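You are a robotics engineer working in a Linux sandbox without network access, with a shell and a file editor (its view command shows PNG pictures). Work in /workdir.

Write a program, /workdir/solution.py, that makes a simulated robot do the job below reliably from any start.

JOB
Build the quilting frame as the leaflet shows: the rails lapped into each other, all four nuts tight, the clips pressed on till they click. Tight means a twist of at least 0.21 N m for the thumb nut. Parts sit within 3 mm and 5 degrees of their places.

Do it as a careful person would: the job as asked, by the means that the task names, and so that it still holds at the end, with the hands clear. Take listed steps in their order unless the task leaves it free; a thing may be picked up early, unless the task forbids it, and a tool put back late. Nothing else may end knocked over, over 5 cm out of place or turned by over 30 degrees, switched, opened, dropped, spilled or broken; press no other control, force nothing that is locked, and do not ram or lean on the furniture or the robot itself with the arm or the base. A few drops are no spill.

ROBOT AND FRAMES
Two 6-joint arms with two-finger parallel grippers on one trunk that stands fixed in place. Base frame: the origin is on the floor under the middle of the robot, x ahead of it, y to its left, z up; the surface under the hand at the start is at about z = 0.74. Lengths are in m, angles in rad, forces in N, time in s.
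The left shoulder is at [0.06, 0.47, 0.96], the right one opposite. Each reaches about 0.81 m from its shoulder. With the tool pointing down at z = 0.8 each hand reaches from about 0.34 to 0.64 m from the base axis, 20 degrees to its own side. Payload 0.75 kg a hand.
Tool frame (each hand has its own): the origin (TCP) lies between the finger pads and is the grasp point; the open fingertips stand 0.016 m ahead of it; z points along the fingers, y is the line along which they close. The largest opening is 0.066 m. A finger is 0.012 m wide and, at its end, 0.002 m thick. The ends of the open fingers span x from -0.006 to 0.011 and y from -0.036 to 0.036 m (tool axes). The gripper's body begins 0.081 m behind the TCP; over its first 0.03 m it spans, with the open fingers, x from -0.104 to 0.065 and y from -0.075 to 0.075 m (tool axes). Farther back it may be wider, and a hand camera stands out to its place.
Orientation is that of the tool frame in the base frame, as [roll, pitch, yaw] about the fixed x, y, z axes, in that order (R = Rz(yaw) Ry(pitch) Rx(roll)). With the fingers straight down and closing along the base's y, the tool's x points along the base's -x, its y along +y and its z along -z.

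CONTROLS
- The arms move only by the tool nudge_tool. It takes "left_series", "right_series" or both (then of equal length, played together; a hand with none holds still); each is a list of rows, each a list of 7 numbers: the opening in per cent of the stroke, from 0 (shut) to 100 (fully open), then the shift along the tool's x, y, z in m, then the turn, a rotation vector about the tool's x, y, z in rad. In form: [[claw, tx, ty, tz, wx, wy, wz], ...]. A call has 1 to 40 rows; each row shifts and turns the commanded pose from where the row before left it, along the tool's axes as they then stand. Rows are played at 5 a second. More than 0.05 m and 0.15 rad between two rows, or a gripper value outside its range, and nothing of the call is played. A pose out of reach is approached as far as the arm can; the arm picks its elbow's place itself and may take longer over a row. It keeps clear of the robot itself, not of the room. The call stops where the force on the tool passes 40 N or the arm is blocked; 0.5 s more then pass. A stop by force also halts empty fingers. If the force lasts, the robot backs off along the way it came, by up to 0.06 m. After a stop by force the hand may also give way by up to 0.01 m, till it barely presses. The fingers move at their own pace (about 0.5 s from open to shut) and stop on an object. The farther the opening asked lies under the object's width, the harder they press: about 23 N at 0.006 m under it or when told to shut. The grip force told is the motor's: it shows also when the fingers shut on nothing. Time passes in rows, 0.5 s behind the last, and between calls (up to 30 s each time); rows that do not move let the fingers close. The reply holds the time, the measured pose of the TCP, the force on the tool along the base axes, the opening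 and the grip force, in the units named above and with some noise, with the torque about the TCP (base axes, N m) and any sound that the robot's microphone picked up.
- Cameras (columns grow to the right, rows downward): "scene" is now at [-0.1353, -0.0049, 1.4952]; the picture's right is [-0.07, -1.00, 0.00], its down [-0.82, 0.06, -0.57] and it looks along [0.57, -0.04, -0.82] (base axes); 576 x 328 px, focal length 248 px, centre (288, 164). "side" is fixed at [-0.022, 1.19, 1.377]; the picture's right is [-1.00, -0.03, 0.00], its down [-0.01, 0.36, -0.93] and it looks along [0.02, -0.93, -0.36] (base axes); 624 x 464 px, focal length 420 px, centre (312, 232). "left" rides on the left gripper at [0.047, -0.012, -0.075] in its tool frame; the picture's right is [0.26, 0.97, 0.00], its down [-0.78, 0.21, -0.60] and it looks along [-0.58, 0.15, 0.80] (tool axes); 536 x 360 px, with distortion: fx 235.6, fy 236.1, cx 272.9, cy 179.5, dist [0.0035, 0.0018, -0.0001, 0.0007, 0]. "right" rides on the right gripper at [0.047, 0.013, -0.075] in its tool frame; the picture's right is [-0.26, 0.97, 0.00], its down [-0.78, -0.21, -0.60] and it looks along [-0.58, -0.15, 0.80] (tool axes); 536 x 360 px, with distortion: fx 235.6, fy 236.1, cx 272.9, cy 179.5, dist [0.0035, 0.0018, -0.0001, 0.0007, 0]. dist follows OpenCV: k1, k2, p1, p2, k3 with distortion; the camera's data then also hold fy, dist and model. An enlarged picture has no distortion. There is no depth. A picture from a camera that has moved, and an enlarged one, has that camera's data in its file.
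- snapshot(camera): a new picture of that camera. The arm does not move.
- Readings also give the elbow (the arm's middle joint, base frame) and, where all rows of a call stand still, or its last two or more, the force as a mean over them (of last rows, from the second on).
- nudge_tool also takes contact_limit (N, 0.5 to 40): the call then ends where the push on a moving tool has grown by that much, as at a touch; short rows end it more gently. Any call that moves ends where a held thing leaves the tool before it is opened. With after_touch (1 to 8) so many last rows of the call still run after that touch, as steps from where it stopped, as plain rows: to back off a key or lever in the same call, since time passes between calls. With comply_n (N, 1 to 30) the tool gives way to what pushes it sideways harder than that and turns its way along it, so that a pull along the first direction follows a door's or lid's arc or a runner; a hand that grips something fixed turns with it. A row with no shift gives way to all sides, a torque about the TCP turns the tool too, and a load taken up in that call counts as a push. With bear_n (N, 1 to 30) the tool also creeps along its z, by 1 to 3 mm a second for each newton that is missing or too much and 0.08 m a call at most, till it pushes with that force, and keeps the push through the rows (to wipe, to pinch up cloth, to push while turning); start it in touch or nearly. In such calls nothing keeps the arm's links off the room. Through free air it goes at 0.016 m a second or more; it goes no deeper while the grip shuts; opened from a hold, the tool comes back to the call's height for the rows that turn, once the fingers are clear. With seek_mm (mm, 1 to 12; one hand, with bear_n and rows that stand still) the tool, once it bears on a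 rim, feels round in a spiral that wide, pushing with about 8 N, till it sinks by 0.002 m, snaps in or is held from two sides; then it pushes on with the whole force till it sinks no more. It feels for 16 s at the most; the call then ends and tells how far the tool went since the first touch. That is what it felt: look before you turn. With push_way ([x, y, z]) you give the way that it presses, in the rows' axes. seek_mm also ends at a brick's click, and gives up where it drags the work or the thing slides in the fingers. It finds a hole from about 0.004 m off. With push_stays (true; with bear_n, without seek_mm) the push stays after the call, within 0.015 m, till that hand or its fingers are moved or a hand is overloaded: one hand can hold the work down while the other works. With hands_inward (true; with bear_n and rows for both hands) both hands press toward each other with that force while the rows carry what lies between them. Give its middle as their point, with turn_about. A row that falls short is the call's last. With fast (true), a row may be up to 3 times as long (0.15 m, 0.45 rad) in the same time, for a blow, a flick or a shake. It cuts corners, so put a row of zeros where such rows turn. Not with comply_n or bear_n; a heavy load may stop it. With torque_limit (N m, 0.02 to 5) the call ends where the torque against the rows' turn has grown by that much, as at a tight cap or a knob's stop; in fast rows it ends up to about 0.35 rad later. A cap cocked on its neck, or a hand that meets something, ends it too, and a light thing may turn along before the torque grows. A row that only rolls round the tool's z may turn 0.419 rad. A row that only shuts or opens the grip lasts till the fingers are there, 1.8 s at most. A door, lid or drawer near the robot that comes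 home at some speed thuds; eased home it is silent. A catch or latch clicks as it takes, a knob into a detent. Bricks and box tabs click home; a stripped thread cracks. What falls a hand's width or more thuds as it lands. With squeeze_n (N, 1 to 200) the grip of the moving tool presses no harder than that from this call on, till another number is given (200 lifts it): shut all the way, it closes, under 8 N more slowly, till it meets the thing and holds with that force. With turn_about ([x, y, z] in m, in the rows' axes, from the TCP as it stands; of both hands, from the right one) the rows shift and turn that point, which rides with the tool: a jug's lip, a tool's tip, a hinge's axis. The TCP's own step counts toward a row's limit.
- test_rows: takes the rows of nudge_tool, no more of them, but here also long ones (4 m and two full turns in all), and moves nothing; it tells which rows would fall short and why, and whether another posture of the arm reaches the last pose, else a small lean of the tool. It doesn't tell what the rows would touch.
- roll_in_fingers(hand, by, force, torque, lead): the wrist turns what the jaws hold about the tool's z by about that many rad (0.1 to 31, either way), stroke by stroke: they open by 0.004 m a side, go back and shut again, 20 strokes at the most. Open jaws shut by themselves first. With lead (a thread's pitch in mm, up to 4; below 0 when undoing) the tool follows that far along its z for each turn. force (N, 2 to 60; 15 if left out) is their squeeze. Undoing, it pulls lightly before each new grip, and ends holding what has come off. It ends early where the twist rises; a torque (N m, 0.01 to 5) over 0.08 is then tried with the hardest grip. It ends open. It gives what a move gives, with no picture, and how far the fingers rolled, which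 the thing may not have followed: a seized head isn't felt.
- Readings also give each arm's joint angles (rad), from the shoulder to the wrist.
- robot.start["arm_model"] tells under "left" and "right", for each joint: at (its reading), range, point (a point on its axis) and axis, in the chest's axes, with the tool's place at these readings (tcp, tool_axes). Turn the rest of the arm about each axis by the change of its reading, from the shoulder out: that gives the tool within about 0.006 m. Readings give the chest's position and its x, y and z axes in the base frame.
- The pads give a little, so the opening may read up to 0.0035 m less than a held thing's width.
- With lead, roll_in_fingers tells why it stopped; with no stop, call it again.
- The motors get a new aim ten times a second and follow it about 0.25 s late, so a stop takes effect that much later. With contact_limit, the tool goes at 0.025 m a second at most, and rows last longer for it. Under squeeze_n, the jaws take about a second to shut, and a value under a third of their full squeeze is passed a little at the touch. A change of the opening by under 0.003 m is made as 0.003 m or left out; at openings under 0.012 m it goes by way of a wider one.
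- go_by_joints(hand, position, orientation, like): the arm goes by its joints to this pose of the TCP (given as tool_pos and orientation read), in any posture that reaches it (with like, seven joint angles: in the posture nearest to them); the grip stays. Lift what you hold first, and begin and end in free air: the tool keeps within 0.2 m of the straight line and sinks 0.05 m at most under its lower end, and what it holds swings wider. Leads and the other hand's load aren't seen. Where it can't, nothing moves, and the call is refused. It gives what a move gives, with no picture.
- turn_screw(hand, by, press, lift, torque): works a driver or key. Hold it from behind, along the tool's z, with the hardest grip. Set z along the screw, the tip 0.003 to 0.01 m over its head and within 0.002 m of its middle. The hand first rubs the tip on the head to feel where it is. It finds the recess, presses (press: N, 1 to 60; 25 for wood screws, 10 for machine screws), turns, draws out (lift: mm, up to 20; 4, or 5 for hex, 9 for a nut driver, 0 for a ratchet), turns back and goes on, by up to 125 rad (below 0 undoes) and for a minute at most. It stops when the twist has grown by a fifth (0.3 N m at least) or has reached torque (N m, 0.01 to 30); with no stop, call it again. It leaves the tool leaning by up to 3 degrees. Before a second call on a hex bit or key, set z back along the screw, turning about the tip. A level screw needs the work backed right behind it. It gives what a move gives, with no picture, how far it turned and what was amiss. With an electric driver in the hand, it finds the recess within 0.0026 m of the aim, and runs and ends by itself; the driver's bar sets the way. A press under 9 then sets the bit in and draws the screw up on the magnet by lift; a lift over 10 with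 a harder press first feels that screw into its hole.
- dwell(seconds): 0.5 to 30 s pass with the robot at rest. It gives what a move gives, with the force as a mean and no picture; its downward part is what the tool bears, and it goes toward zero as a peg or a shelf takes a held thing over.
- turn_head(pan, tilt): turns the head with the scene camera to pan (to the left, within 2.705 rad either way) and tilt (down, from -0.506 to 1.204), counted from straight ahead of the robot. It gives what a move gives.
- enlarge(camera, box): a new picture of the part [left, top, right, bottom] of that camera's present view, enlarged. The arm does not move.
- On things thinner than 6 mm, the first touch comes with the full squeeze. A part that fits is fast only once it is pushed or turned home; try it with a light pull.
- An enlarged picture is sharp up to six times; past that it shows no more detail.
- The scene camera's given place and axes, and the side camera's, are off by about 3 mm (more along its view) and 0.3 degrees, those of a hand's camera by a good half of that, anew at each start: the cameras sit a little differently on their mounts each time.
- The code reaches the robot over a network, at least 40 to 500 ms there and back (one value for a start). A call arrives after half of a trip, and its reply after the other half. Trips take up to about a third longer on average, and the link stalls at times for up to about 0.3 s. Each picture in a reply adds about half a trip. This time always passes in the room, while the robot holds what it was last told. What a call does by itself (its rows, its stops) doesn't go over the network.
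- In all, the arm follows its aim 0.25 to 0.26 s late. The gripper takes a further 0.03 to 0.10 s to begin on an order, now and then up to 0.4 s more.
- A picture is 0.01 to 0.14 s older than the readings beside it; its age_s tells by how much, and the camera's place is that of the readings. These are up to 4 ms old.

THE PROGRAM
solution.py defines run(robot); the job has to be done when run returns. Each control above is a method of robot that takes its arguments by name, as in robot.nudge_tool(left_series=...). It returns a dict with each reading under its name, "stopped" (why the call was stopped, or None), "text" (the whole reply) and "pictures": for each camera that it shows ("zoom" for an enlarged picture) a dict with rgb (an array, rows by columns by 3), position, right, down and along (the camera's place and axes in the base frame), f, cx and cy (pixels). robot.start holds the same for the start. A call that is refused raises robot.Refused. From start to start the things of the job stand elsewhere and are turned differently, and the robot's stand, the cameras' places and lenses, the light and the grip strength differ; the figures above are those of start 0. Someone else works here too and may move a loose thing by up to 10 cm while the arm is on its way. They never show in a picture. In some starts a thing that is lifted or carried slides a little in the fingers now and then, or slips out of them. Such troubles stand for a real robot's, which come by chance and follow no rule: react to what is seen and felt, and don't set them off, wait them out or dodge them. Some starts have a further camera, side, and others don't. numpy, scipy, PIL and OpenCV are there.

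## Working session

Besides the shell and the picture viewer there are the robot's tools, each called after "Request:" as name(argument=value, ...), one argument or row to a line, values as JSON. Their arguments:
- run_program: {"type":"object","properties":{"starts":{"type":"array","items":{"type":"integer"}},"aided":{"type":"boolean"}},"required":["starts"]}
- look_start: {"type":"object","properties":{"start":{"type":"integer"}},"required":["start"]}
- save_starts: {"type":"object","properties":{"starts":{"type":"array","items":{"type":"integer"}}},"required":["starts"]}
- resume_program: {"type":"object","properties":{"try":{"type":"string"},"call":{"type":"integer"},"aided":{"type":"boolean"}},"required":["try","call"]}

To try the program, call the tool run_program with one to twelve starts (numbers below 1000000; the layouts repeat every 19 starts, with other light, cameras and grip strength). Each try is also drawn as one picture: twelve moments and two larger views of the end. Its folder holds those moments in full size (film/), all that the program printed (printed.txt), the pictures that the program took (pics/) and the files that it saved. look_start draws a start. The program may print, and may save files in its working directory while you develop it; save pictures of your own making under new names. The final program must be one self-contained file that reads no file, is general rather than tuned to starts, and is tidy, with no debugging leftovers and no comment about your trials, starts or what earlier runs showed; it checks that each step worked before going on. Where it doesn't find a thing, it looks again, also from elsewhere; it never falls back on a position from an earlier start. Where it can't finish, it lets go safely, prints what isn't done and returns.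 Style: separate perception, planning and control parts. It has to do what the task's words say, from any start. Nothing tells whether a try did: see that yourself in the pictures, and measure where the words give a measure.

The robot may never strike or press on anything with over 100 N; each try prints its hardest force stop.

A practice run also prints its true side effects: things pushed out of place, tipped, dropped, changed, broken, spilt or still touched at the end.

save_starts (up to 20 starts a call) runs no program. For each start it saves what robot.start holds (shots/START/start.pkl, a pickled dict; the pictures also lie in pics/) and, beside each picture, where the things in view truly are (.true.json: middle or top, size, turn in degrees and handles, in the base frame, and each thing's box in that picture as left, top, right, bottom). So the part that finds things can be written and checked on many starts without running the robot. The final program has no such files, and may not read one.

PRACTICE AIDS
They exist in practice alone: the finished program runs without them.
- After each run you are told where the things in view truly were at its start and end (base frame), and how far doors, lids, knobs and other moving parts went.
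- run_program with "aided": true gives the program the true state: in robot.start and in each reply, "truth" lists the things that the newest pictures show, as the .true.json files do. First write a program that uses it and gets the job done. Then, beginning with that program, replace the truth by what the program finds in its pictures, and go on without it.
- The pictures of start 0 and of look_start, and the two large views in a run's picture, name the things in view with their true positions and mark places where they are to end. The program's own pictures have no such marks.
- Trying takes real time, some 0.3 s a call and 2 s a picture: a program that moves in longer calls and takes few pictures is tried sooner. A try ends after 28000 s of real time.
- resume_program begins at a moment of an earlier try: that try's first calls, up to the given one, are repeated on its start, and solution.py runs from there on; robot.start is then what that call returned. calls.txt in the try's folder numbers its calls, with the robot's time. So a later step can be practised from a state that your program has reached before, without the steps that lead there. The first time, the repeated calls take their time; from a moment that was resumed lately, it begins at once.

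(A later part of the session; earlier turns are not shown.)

```bash
cd /workdir; cat src/60_*.py dev/tracer.py dev/drops.py tmp/smoke.py build.py
```

```text
# ======================================================================================
# Control
# ======================================================================================

class Arm:
    """Moves one hand, making up for the sag and the friction of its joints."""

    STROKE = 0.066

    def __init__(self, robot, hand):
        self.robot, self.hand, self.name, self.kinematics = robot, hand, hand.name, hand.kinematics
        self.aim, self.lead, self.trim = hand.q, np.zeros(6), np.zeros(6)
        self.command, self.opening, self.reply = self.kinematics.forward(hand.q), self.STROKE, robot.start
        self.clicked = False

    def read(self, reply):
        self.reply = reply
        self.hand.read(reply)
        self.clicked |= bool(re.search("heard:.*(snap|click)", reply["text"]))

    def empty(self):
        return self.hand.width < 0.004

    def felt(self, reading):
        return np.array(self.reply[f"{self.name}_{reading}"])

    def lag(self, q):
        """By how much the command has to lead a posture, given which way each joint moved last."""
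        weight = 0.03 * size((self.kinematics.forward(q)[:3, 3] - self.kinematics.shoulder)[:2])
        friction = np.array([0.0025, min(weight, 0.017), 0.006, 0.002, 0.002, 0.002])
        return np.array([0, 0.002 - weight, -0.013, 0, 0, 0]) + self.lead * friction + self.trim

    def restart(self):
        """Gives the robot an absolute pose, so that the commanded one is known again."""
        q, self.trim = self.hand.q, np.zeros(6)
        self.aim, self.command = q, self.kinematics.forward(q + self.lag(q))
        self.hand.read(self.robot.go_by_joints(
            hand=self.name, position=self.command[:3, 3].tolist(), like=list(self.reply[self.name + "_joint angles"]),
            orientation=Rotation.from_matrix(self.command[:3, :3]).as_euler("xyz").tolist()))

    def rows(self, poses):
        """The rows that command these poses."""
        rows = []
        for T in poses:
            step, start = difference(T, self.command), self.command
            count = 1 + int(max(size(step[:3]) / 0.048, size(step[3:]) / 0.145))
            for k in range(count):
                between = moved(start, step * (k + 1) / count)
                rows.append([100 * self.opening / self.STROKE, *difference(inverse(self.command) @ between, pose()).tolist()])
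                self.command = between
        return rows

    def leading(self, postures):
        """The poses to command for the arm to pass through these postures."""
        poses = []
        for q in postures:
            lead, self.lead = self.lead, np.clip(self.lead + (q - self.aim) / 0.001, -1, 1)
            if not poses and np.abs(self.lead - lead)[1:3].max() > 1:
                poses.append(self.kinematics.forward(self.aim + self.lag(self.aim)))
            poses.append(self.kinematics.forward(q + self.lag(q)))
            self.aim = q
        return poses

    def straight(self, T, step):
        """The postures on the straight way to a true pose."""
        start = self.kinematics.forward(self.aim)
        way = difference(self.kinematics.forward(self.hand.posture(T)), start)
        count = 1 + int(max(size(way[:3]) / step, size(way[3:]) / 0.12))
        return [self.kinematics.solve(moved(start, way * (k + 1) / count)) for k in range(count)]

    def follow(self, postures, **options):
        if self.kinematics.slack(np.array(postures)).min() < min(-0.09, self.kinematics.slack(self.aim) - 0.05):
            raise Trouble("the way leads past a joint's end")
        return play({self: self.rows(self.leading(postures))}, **options)

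    def line(self, T, step=0.02, **options):
        return self.follow(self.straight(T, step), **options)

    def settle(self, T, points, tolerance, tries=8):
        """Brings points of the tool to where they lie with the tool at T; gives the greatest miss."""
        goal = self.hand.posture(T)
        for k in range(tries + 1):
            miss = np.linalg.norm((apply(T, points) - apply(self.hand.pose(), points)) * [1, 1, 0.5], axis=-1).max()
            if k == tries or miss < tolerance * (1 + 0.1 * k):
                return miss
            self.trim = np.clip(self.trim + 0.5 * (self.aim - self.hand.q), -0.025, 0.025)
            self.aim = self.hand.q
            self.follow([goal])

    def seek(self):
        """Feels round for the way down."""
        if play({self: self.rows([self.command] * 2)}, bear_n=6, seek_mm=6, push_way=(-self.hand.pose()[2, :3]).tolist()):
            self.restart()

    def press(self, T, force):
        """Presses straight down ever harder, keeping the tool over a pose, up to a force or a click; then lets up."""
        idle = self.felt("force")
        for _ in range(30):
            step = 0.6 * difference(T, self.hand.pose())
            if self.clicked or self.felt("force")[2] > force or step[2] > 0.003:
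                break
            step[:3] = *(step[:3] + 0.25 * MM * (self.felt("force") - idle))[:2], -0.0025
            if not play({self: self.rows([moved(self.command, step)])}):
                break
        self.restart()

    def twist(self, point):
        """The torque on the tool about the upright through a point."""
        return (self.felt("torque") + np.cross(self.hand.pose()[:3, 3] - point, self.felt("force")))[2]

    def grip(self, opening):
        self.opening = opening
        play({self: self.rows([self.command] * 2)})
        return self.hand.width


def play(series, **options):
    """Plays the rows of one arm or both; tells whether all were played."""
    length = max(map(len, series.values()))
    series = {arm: [[rows[0][0], 0, 0, 0, 0, 0, 0]] * (length - len(rows)) + rows for arm, rows in series.items()}
    for k in range(0, length, 40):
        reply = first(list(series)).robot.nudge_tool(
            **{arm.name + "_series": rows[k:k + 40] for arm, rows in series.items()}, **options)
        for arm in series:
            arm.read(reply)
        if reply["stopped"]:
            for arm in series:
                arm.restart()
            return False
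    return True
"""dev harness: text trace, overlays, checkpoints for resume"""
import os,sys,json,glob,resource
from dbg import *
from core import *
import core
np.set_printoptions(precision=1,suppress=True,linewidth=250)
class Tap(Spy):
    n=0; t=0; last=None
    def __getattr__(s,name):
        f=getattr(s._r,name)
        def g(**kw):
            r=f(**kw); s.n+=1; s.truth=r.get('truth') or s.truth; s.t=r.get('time_s',s.t)
            if name in('nudge_tool','roll_in_fingers'):
                s.last=r; e=[l for l in extra(r) if l.strip() and 'so far' not in l]; h='left' if 'left_series' in kw or kw.get('hand')=='left' else 'right'
                CALLS.write(f"{s.n} {s.t:.0f} {h[0]} rows{len(kw.get(h+'_series',[]))} { {k:v for k,v in kw.items() if 'series' not in k} or ''} p{r[h+'_tool_pos']} F{r[h+'_force']} T{r[h+'_torque']} w{r[h+'_grip_width']} g{r[h+'_gripper_force']} {e or ''}\n"); CALLS.flush()
                if e: say('!',[l[:75] for l in e],r[h+'_force'])
            return r
        return g
D=[0]; R=None; B=None
def say(*a): LOG.write(f'{R.n:4d} {R.t:4.0f} '+' '*D[0]+' '.join(str(x) for x in a)+'\n'); LOG.flush()
def nm(x):
    if isinstance(x,Body): return x.kind.name+str(x.index[0]//6)
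    if isinstance(x,Seat): return f'{x.kind.name}@{(x.place[:2,3]*1000).round()}'
    if isinstance(x,Hand): return x.name
    if isinstance(x,(float,np.floating)): return '%.4g'%x
    if isinstance(x,(bool,np.bool_,str,int)): return str(x)
    return ''
def spy(cls,name,after=None,before=True):
    f=getattr(cls,name,None)
    if f is None: return
    def g(s,*a,**k):
        if before: say(name,*map(nm,a),safe(before,s,*a) if callable(before) else '')
        D[0]+=1
        try: r=f(s,*a,**k)
        except Exception as e:
            if not hasattr(e,'told'): e.told=1; say('TROUBLE',e if isinstance(e,Trouble) else traceback.format_exc(limit=-4))
            raise
        finally: D[0]-=1
        if after: say(name+':',safe(after,s,r,*a))
        return r
    setattr(cls,name,g)
def truth(b):
    l=[t for t in R.truth or [] if KINDS.get(t['name']) is b.kind]
    if not l: return ''
    t=min(l,key=lambda t:size(t['centre']-b.middle()))
    return '' if size(t['centre']-b.middle())>.03 else f"true-belief {(apply(true_pose(t),b.kind.middle)-b.middle())*1000} z{t['foot_top_z'][0]} tilt{t['tilt']} yaw{t['yaw']}"
def brief(ev,only=None): return ' '.join('%s%d'%(b.kind.name[:2],min(9,ev.found[b]/ev.sought[b]*10)) for b in ev.sought)
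def keep(view): safe(lambda:cv2.imwrite(f'ov/{R.n:04d}{view.owner.name[0]}.jpg',overlay(view,1)[...,::-1]))
def safe(f,*a):
    try: return f(*a)
    except Exception as e: return f'LOGBUG {e!r}'
def hook():
    tilt=lambda T:int(round(np.arctan2(-T[2,0],-T[2,2])/DEG))
    for n in 'survey look_round draw_base_near set_down bring_over put_on recover tighten hunt press_home wiggle fetch'.split(): spy(Builder,n)
    spy(Builder,'examine',lambda s,r,b:f'{b.middle()*1000} up {b.pose()[2,:3]} {truth(b)}')
    spy(Scene,'reconsider',lambda s,r,b,w,c:f'{r} up {b.pose()[2,:3]} {b.ratings} {(lambda x:(s.fit(c,[b]),s.belief.restore(x)))(s.belief.save()) and ""}',False)
    spy(Scene,'find_among',lambda s,r,b,*a:f'{r} {FA} {FA.clear() or ""}',False)
    FA=[]; fa=Scene.fit_all
    def fit_all(s,views):
        r=fa(s,views); f=sys._getframe(1)
        if f.f_code.co_name=='find_among': FA.append(round(float(r.share(f.f_locals['body'])),2))
        return r
    Scene.fit_all=fit_all
    spy(Builder,'approach',None,lambda s,b,h:f'{s.arm.name} tilt {tilt(h)} at {b.middle()*1000} up {b.pose()[:3,2]*57}')
    spy(Builder,'pick',lambda s,r,b,hand,h:f'in hand {difference(b.local()@pose(b.kind.middle),inverse(h)@pose(b.kind.middle))*[1e3,1e3,1e3,57,57,57]}',False)
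    of=Builder.offsets; seen=[0]
    def offsets(s,seat):
        r=of(s,seat)
        if seen[0]!=R.n: seen[0]=R.n; say('offsets',(r*1000).ravel(),'F',s.arm.reply[s.arm.name+'_force'] if s.arm else '')
        return r
    Builder.offsets=offsets
    spy(Builder,'inspect',lambda s,r,seat:f'{r*1e3:.1f} {truth(seat.body)}',False); spy(Builder,'twist',lambda s,r,b,arc:f'{r:.2f} {TW} arc {len(arc)} z {b.local()[2,3]*1e3-101:.1f} {truth(b)} {TW.clear() or ""}',False)
    TW=[]; tw=Arm.twist; Arm.twist=lambda s,p:(TW.append(round(float(tw(s,p)),2)),tw(s,p))[1]
    spy(Arm,'press',lambda s,r,*a:f'{r} F {s.reply[s.name+"_force"]}',False)
    spy(Arm,'settle',lambda s,r,*a:'%.2f'%(r*1e3),False)
    spy(Scene,'survey',lambda s,r,*a:f'known {len(s.known())} base {s.base.middle()*1000} {heading(s.base.pose()[:3,0])/DEG:.1f} fallen {[nm(b) for b in s.known() if b.pose()[2,2]<.8]}',False)
    tr=Scene.track
    def track(s,view,watched):
        P=[b.local()@pose(b.kind.middle) for b in watched]; r=tr(s,view,watched); keep(view)
        say('look',brief(r),*[f'| {nm(b)} {difference(b.local()@pose(b.kind.middle),p)*[1e3,1e3,1e3,57,57,57]}' for b,p in zip(watched,P)]); return r
    Scene.track=track; ft=Scene.fit
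    def fit(s,view,bodies=None):
        P=B.held and B.held.local(); r=ft(s,view,bodies)
        if sys._getframe(1).f_code.co_name not in('track','confirm') and not FA: keep(view); say('fit',view.owner.name,brief(r),difference(B.held.local(),P)*[1e3,1e3,1e3,57,57,57] if B.held in r.sought else '')
        return r
    Scene.fit=fit
    for n in('fill','tighten','recover','examine','inspect'):
        if not hasattr(Builder,n): continue
        def cp(s,*a,f=getattr(Builder,n),n=n):
            open(f'cp/{R.n}.pkl','wb').write(dumps(s)); n=='fill' and say('==',n,*map(nm,a),'rss',rss()); r=f(s,*a)
            return r
        setattr(Builder,n,cp)
def main(body=None,resume=None):
    def run(robot):
        global R,B,LOG,CALLS
        for d in('ov','cp'): os.makedirs(d,exist_ok=True)
        R=Tap(robot); LOG=open('trace.txt','w'); CALLS=open('moves.txt','w'); hook()
        try:
            if resume:
                R.n=resume[1]; B=loads(open(f'/workdir/runs/{resume[0]}/cp/{resume[1]}.pkl','rb').read(),R)
                new=leaflet()
                for a,b in zip(sum(new,[]),sum(B.steps,[])): a.body,a.done,a.place=b.body,b.done,b.place
                B.steps=new; B.troubles=(Trouble,robot.Refused,ValueError)
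            else: B=Builder(R)
            try: body(B,R) if body else (B.build(),print('BUILT'),say('BUILT'))
            except B.troubles as t: say('GIVE UP',t); B.give_up(t)
        except Exception: print(traceback.format_exc(limit=-3)); say(traceback.format_exc())
        open(f'cp/{R.n}.pkl','wb').write(dumps(B)); say('END cpu',int(time.process_time()),'rss',resource.getrusage(0).ru_maxrss//1000)
    return run
"""practice: let parts fall on purpose to exercise the recovery; only one nut is tightened"""
from tracer import *
import tracer
def body(B,R):
    n=int(os.getcwd().split('start')[-1]); rng=np.random.default_rng(n)
    todo=[[LEG,NUT],[NUT,CLIP],[LEG,CLIP],[WASHER,CLIP],[SHORT_RAIL,NUT],[LEG,LONG_RAIL]][n%6]
    pick=Builder.pick
    def p(s,b,hand,hold):
        pick(s,b,hand,hold)
        if b.kind in todo:
            todo.remove(b.kind); big=b.kind.extent[0]>.1
            Ts=[turned(shifted(hand.pose(),Z*rng.uniform(.03,.06)),hand.pose()[:3,:3]@[rng.normal(0,.2 if big else .5),rng.normal(0,.1 if big or b.kind is LEG else .9),0]) for _ in range(40)]
            Ts=[T for T in Ts if s.planner.strain(hand,T)[0]<2 and np.abs(hand.kinematics.solve(T)-hand.q).max()<1.6 and s.planner.crowding(T[None],.066,b)[0]<.1]
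            if Ts: s.move(max(Ts[:3],key=lambda T:size(difference(T,hand.pose())[3:])))
            tracer.say('DROP',nm(b)); s.arm.grip(.06); s.arm.grip(0); s.expect(True)
    Builder.pick=p
    tighten=Builder.tighten; count=[0]
    def t(s,seat):
        if not count[0]: tighten(s,seat); count[0]=1
    Builder.tighten=t
    B.persist(B.get_bearings); B.persist(B.bring_base_near,heading(B.base.pose()[:3,0])); bad=[]
    for step in B.steps:
        for seat in sorted(step,key=B.planner.ease):
            t0=R.t
            for a in range(5):
                try:
                    if a or B.held: B.recover()
                    B.fill(seat); break
                except B.troubles as e:
                    tracer.say('CAUGHT',e)
                    if R.t-t0>350: break
            if not seat.done:
                bad.append(nm(seat))
                if seat.kind in (LEG,LONG_RAIL,SHORT_RAIL) or len(bad)>1: B.give_up(bad); return
                with contextlib.suppress(Trouble): B.recover()
                break
    B.park(); print('BUILT',bad); tracer.say('BUILT',bad)
"""runs solution.py against a fake robot: the pictures are old ones and every fit is taken as perfect; finds typos only"""
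import sys,os,pickle,glob,shutil; sys.path[:0]=['/workdir/dev','/workdir/tmp','/workdir']
import numpy as np
from plan import scene
import core; from core import *
n=int(sys.argv[1]); luck=float(sys.argv[2]) if len(sys.argv)>2 else 0; lay=int(sys.argv[3]) if len(sys.argv)>3 else 0
D=pickle.load(open(glob.glob(f'/workdir/runs/01[69]_start{lay}/log.pkl')[0],'rb')); S0=scene(lay)[0]; rng=np.random.default_rng(n)
d=f'/tmp/smoke_start{n}'; shutil.rmtree(d,ignore_errors=True); os.makedirs(d); os.chdir(d)
def frames():
    f=sys._getframe(1)
    while f: yield f; f=f.f_back
def local(fn,name): return next((f.f_locals[name] for f in frames() if f.f_code.co_name==fn and name in f.f_locals),None)
class Fake:
    class Refused(Exception): pass
    def __init__(s):
        s.start=D['start']; s.r={k:v for k,v in s.start.items() if k not in('pictures','truth')}; s.r['stopped']=None; s.r['text']=''
        s.H={h:Hand(Belief(),h,s.start) for h in('left','right')}; s.cmd={h:H.kinematics.forward(H.q) for h,H in s.H.items()}; s.T=dict(s.cmd); s.t=0; s.shut=dict(left=0,right=0)
    def reply(s,**k):
        for h,H in s.H.items():
            s.T[h]=H.kinematics.forward(H.kinematics.solve(s.cmd[h])-(local('play','arm').lag(local('play','arm').aim) if 0 else 0)); T=moved(s.T[h],-H.bias)
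            s.r[h+'_tool_pos']=T[:3,3].round(5).tolist(); s.r[h+'_orientation']=Rotation.from_matrix(T[:3,:3]).as_euler('xyz').tolist()
            tw=local('twist','twists'); s.r[h+'_torque']=[0,0,.05*len(tw) if tw else .2*(rng.random()<.4)*(local('twist','poses') is None)]; s.r[h+'_force']=[0,0,0]
        s.t+=.3; return dict(s.r,time_s=s.t,text='heard: snap' if local('press','idle') is not None and rng.random()<.3 else '',**k)
    def nudge_tool(s,**k):
        for h in s.H:
            for row in k.get(h+'_series',[]):
                assert size(row[1:4])<=.05 and size(row[4:])<=.15 and 0<=row[0]<=100.0,row
                s.cmd[h]=s.cmd[h]@moved(pose(),np.array(row[1:])); s.t+=.2; b=local('close_on','body')
                if row[0]: s.r[h+'_grip_width']=row[0]*.00066
                elif not s.shut[h]: s.r[h+'_grip_width']=span(b.kind,local('close_on','hold'))-MM if b else 0
                s.shut[h]=not row[0]
        return s.reply()
    def go_by_joints(s,hand,position,orientation,like): s.cmd[hand]=pose(position,Rotation.from_euler('xyz',orientation).as_matrix()); return s.reply()
    def turn_head(s,**k): return s.reply()
    def snapshot(s,camera,name=None):
        p=dict(s.start['pictures'][camera])
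        if camera in s.H: T=s.T[camera]@s.H[camera].mount; p.update(position=T[:3,3],right=T[:3,0],down=T[:3,1],along=T[:3,2])
        return s.reply(pictures={name or camera:p})
    def enlarge(s,camera,box): return s.snapshot(camera,'zoom')
Arm.lag=lambda s,q:np.zeros(6)
fv=core.fit_view
def fit_view(belief,view,bodies,*a):
    if rng.random()<.1: x=belief.save(); fv(belief,view,bodies,*a); belief.restore(x); view.locate()
    belief.P*=.5; e=Evidence()
    for b in bodies: e.sought[b]=20.; e.found[b]=19.*(hash((id(view),id(b),view.eye[0]))%1000>=luck*1000)
    return e
core.fit_view=fit_view
def furniture(s,o):
    s.table,s.trays,s.easel=S0.table,S0.trays,S0.easel
    for a,b in zip([s.base,*s.parts],[S0.base,*S0.parts]): a.put(b.pose(),doubt(1,1))
Scene.find_furniture=furniture; se=Scene.search
def search(s,views,fallen=True):
    s.base.known=True
    for a,b in zip(s.parts,S0.parts):
        if not a.known and rng.random()<.6: s.lay(a,a.kind.resting(b.pose()[:3,3],rng.uniform(0,6)*(a.kind.extent[0]<.1),a.kind.rests[rng.integers(len(a.kind.rests))*(a.kind.extent[0]<.1)]),1,1); a.doubtful=True
Scene.search=search; rc=Scene.reconsider
def reconsider(s,b,*v): T=b.pose(); rc(s,b,*v); b.put(T,doubt(1,1)); return True
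Scene.reconsider=reconsider; of=Builder.offsets
Builder.offsets=lambda s,seat:of(s,seat)+Z*.008*(rng.random()<10*luck)
import solution; solution.run(Fake())
if os.path.exists('trace.txt'): os.system('grep LOGBUG trace.txt | head -3; grep -A12 "TROUBLE Traceback" trace.txt | head -14; grep -o "TROUBLE.*" trace.txt | sort | uniq -c; tail -1 trace.txt')
import glob,sys
src=''.join(open(f).read() for f in sorted(glob.glob('/workdir/src/*.py')))
open('/workdir/dev/core.py','w').write(src)
if 'final' in sys.argv: open('/workdir/solution.py','w').write(src.rstrip()+'\n')
```

```bash
cd /workdir; cat tools/ed.py tmp/ex.py tmp/ex2.py tmp/plan.py tmp/right.py; cat tools/seg.sh tools/tr.sh
```

```text
def sub(p,*pairs):
    import glob
    p=glob.glob(f'/workdir/src/{p}*')[0] if '/' not in p else p
    s=open(p).read()
    for a,b in zip(pairs[::2],pairs[1::2]):
        if '...<>...' in a:
            h,t=a.split('...<>...'); assert s.count(h)==1,(p,h,s.count(h)); i=s.index(h); j=s.index(t,i+len(h)) if t else len(s); s=s[:i]+b+s[j:]
        else:
            assert s.count(a)==1,(p,a,s.count(a)); s=s.replace(a,b)
    open(p,'w').write(s)
"""offline replay of the examinations of a batch"""
import sys,re,time; sys.path.insert(0,'/workdir/tools')
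from off import *
def cases(prefix):
    for d in sorted(glob.glob(f'/workdir/runs/{prefix}_*')):
        run=d.split('/')[-1]; L=open(d+'/trace.txt').read().split('\n'); last=None
        for k,l in enumerate(L):
            m=re.match(r' *(\d+) +\d+ +examine ([a-z ]+)(\d+)',l)
            if not m: continue
            j=next(j for j in range(k+1,len(L)) if 'examine:' in L[j] or 'TROUBLE' in L[j]); end=int(L[j].split()[0])
            t=re.search(r'examine: \[(.*?)\].*true-belief \[(.*?)\].*tilt(\d+)',L[j])
            truth=t and (np.array(t[1].split(),float)+np.array(t[2].split(),float),int(t[3]))
            yield run,int(m[1]),end,int(m[3]),truth
def load(run,n,end,idx):
    B=cp(run,n); P=pics(run); body=next(b for b in B.scene.parts if b.index[0]//6==idx)
    hand=B.planner.nearest_hand(body.middle()); hand.width=.066
    for h in B.arms:
        if h is not hand: h.q=h.posture(B.planner.lookout(h))
    cs=[c for c in P if n<c<=end]
    return B,body,hand,[(pic(P[a]),pic(P[b])) for a,b in zip(cs[::2],cs[1::2])]
if __name__=='__main__':
    for c in cases('031'):
        B,body,hand,ps=load(*c[:4]); print(c[0][4:],c[1],body.kind.name,len(ps),c[4] and ((c[4][0]-body.middle()*1000).round(),c[4][1]),end=' ;')
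from ex import *
import dbg
sel=sys.argv[1:]; ims=[]
for c in cases('031'):
    if f'{c[0][9:]}:{c[1]}' not in sel and not (sel[0]=='all' and c[1]%2==int(sel[1])): continue
    B,body,hand,ps=load(*c[:4]); W=[];C=[]; t=time.time()
    for a,b in ps:
        W.append(view(B,b,hand.name).kept()); C.append(view(B,a,hand.name).kept())
    ok=B.scene.reconsider(body,W,C); tilt=lambda T:int(np.arccos(T[2,2].clip(-1,1))/DEG)
    print(c[0][9:],c[1],body.kind.name[:2],int(ok),'tilt',tilt(body.pose()),c[4] and c[4][1],c[4] and (c[4][0]-body.middle()*1000).round().astype(int),len(B.scene.trials),int(np.argmax([t[0] for t in B.scene.trials])),' '.join('%d/%d'%(t[0]*100,tilt(t[1])) for t in sorted(B.scene.trials,key=first)[:-5:-1]),'%.0fs'%(time.time()-t),flush=True)
    if sel[0]!='all':
        for v in C: body.loosen(doubt(.5,.5)); B.scene.fit(v,[body]); ims.append(overlay(v,.6))
if ims: sheet(ims,6,'/workdir/tmp/a.png')
import sys,os; sys.path[:0]=['tmp']
from s import *
def scene(n):
    f=glob.glob(f'runs/01[69]_start{n}/log.pkl')[0]; c=f'tmp/scene{n}.pkl'
    if not os.path.exists(c):
        S=load(f)[0]; st=pickle.load(open(f,'rb'))['start']; open(c,'wb').write(dumps((S,[Hand(S.belief,h,st) for h in('left','right')])))
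    return loads(open(c,'rb').read())
tilt=lambda T:int(round(np.arctan2(-T[2,0],-T[2,2])/DEG))
if __name__=='__main__':
 for n in sys.argv[1:]:
    S,H=scene(n); P=Planner(S,H); t0=time.time(); out=f'{n}: {P.remoteness(S.base.pose()):.1f}'
    y0=heading(S.base.pose()[:3,0])
    for k in range(3):
        T=P.work_place(y0)
        if T is None: break
        d=difference(T,S.base.pose()); out+=f' drag {[tilt(h) for h in P.stud_holds(T)]} {d[:2]} turn {d[5]/DEG:.0f} -> {P.remoteness(T):.1f}'; S.base.put(T,doubt(1,1))
    print(out,'maxR %.2f'%np.linalg.norm((apply(S.base.pose(),STUDS)-H[1].kinematics.shoulder)[:,:2],axis=1).max()); out=''
    for step in leaflet():
        out+=' | '+step[0].kind.name[:2]
        for seat in sorted(step,key=lambda s:-min(P.route(b,s,True)[0] for b in S.loose(s.kind))):
            b=min(S.loose(seat.kind),key=lambda b:P.route(b,seat,True)[0]); out+=' '
            for k in range(4):
                c,h,hold,st=P.route(b,seat); out+=(f'{c:.1f}' if k==0 else '')+f'{h.name[0].upper()}{tilt(hold)}'
                if c>5 and os.environ.get('V'):
                    print(b.kind.name,b.middle(),'seat',apply(S.base.pose(),seat.place[:3,3]),'yaw',heading((S.base.pose()@seat.place)[:3,0])/DEG)
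                    for T,r in((b.pose(),.04),(shifted(S.base.pose()@seat.place,Z*.004),seat.entry+.015)):
                        for th in(0,1): print(th,P.holds(b,T,r,th)[0].reshape(2,-1,11).min(1).round(1).ravel())
                if st is None: break
                out+='(%.2f,%.2f,%d)'%(*st[:2,3],(st[2,3]-.7399)*1e3); b.put(st,doubt(1,1))
            b.put(S.base.pose()@seat.place,doubt(1,1),S.base)
            if seat.kind is NUT: h,arc=P.stroke(b); out+=f'~{h.name[0]}{tilt(arc[0])}x{len(arc)}'
    print('  ',out,'%.0fs'%(time.time()-t0),flush=True)
import sys; sys.path.insert(0,'tmp')
from plan import *
import resource
rng=np.random.default_rng(int(sys.argv[1]))
def wt(T): return int(round(np.arctan2(-T[2,0],-T[2,2])/DEG))
for n in sys.argv[1:]:
    S,H=scene(n); P=Planner(S,H); y0=heading(S.base.pose()[:3,0])
    T=P.work_place(y0)
    if T is not None: S.base.put(T,doubt(1,1))
    for step in leaflet():
        kind=step[0].kind
        for R in kind.rests[1:]*(3 if kind is LEG else 1):
            seat=step[rng.integers(len(step))]; b=S.loose(kind)[0]; home=b.pose()
            while True:
                p=home[:3,3]+rng.normal(0,.06,3)*[1,1,0]; S.lay(b,kind.resting(p,rng.uniform(0,6.3),R),1,1)
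                if room(apply(b.pose(),kind.cloud())+Z*.002,[t for t in S.things() if t is not b]).min()>0.001: break
            t0=time.time(); out=''
            for k in range(6):
                c,h,hold,st=P.route(b,seat); out+=f' {c:.1f}{h.name[0].upper()}{wt(b.pose()@hold)}'
                if st is None or c==np.inf: break
                b.put(h.pose()@inverse(hold),doubt(1,1),h); pl=P.placing(h,b,st,.04)
                out+=f'>{wt(pl@hold)}(up{pl[2,2]:.1f})'; b.put(kind.settled(pl),doubt(1,1))
            if c==np.inf or k==5:
                G=GRIPS[kind]; out+=f' at {b.middle()} yaw {heading(b.pose()[:3,2]+b.pose()[:3,0])/DEG:.0f} seat {seat.place[:2,3]} end {P.holds(b,G,shifted(S.base.pose()@seat.place,Z*.004),seat.entry+.015)[0].round(1)} start {P.holds(b,G,b.pose(),.04)[0].round(1)} rough {P.holds(b,ALL_ROUND[kind],b.pose(),.04,False)[0].min():.1f}'
            print(n,kind.name,R[2].round().astype(int),out,'%.1fs'%(time.time()-t0),flush=True)
            b.put(home,doubt(1,1))
        for seat in step: S.loose(kind)[0].put(S.base.pose()@seat.place,doubt(1,1),S.base)
print(resource.getrusage(0).ru_maxrss//1000)
#!/bin/bash
# seg.sh RUN from to [file]
awk -v a=$2 -v b=$3 '$1>=a && $1<=b' /workdir/runs/$1/${4:-trace}.txt | sed 's/  */ /g' | cut -c1-${W:-170}
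#!/bin/bash
# short trace of the newest run (or $1)
d=$(ls -d /workdir/runs/${1}* | tail -1); echo $d; grep -v " look \| fit \|settle" $d/trace.txt | cut -c1-${W:-150}
```

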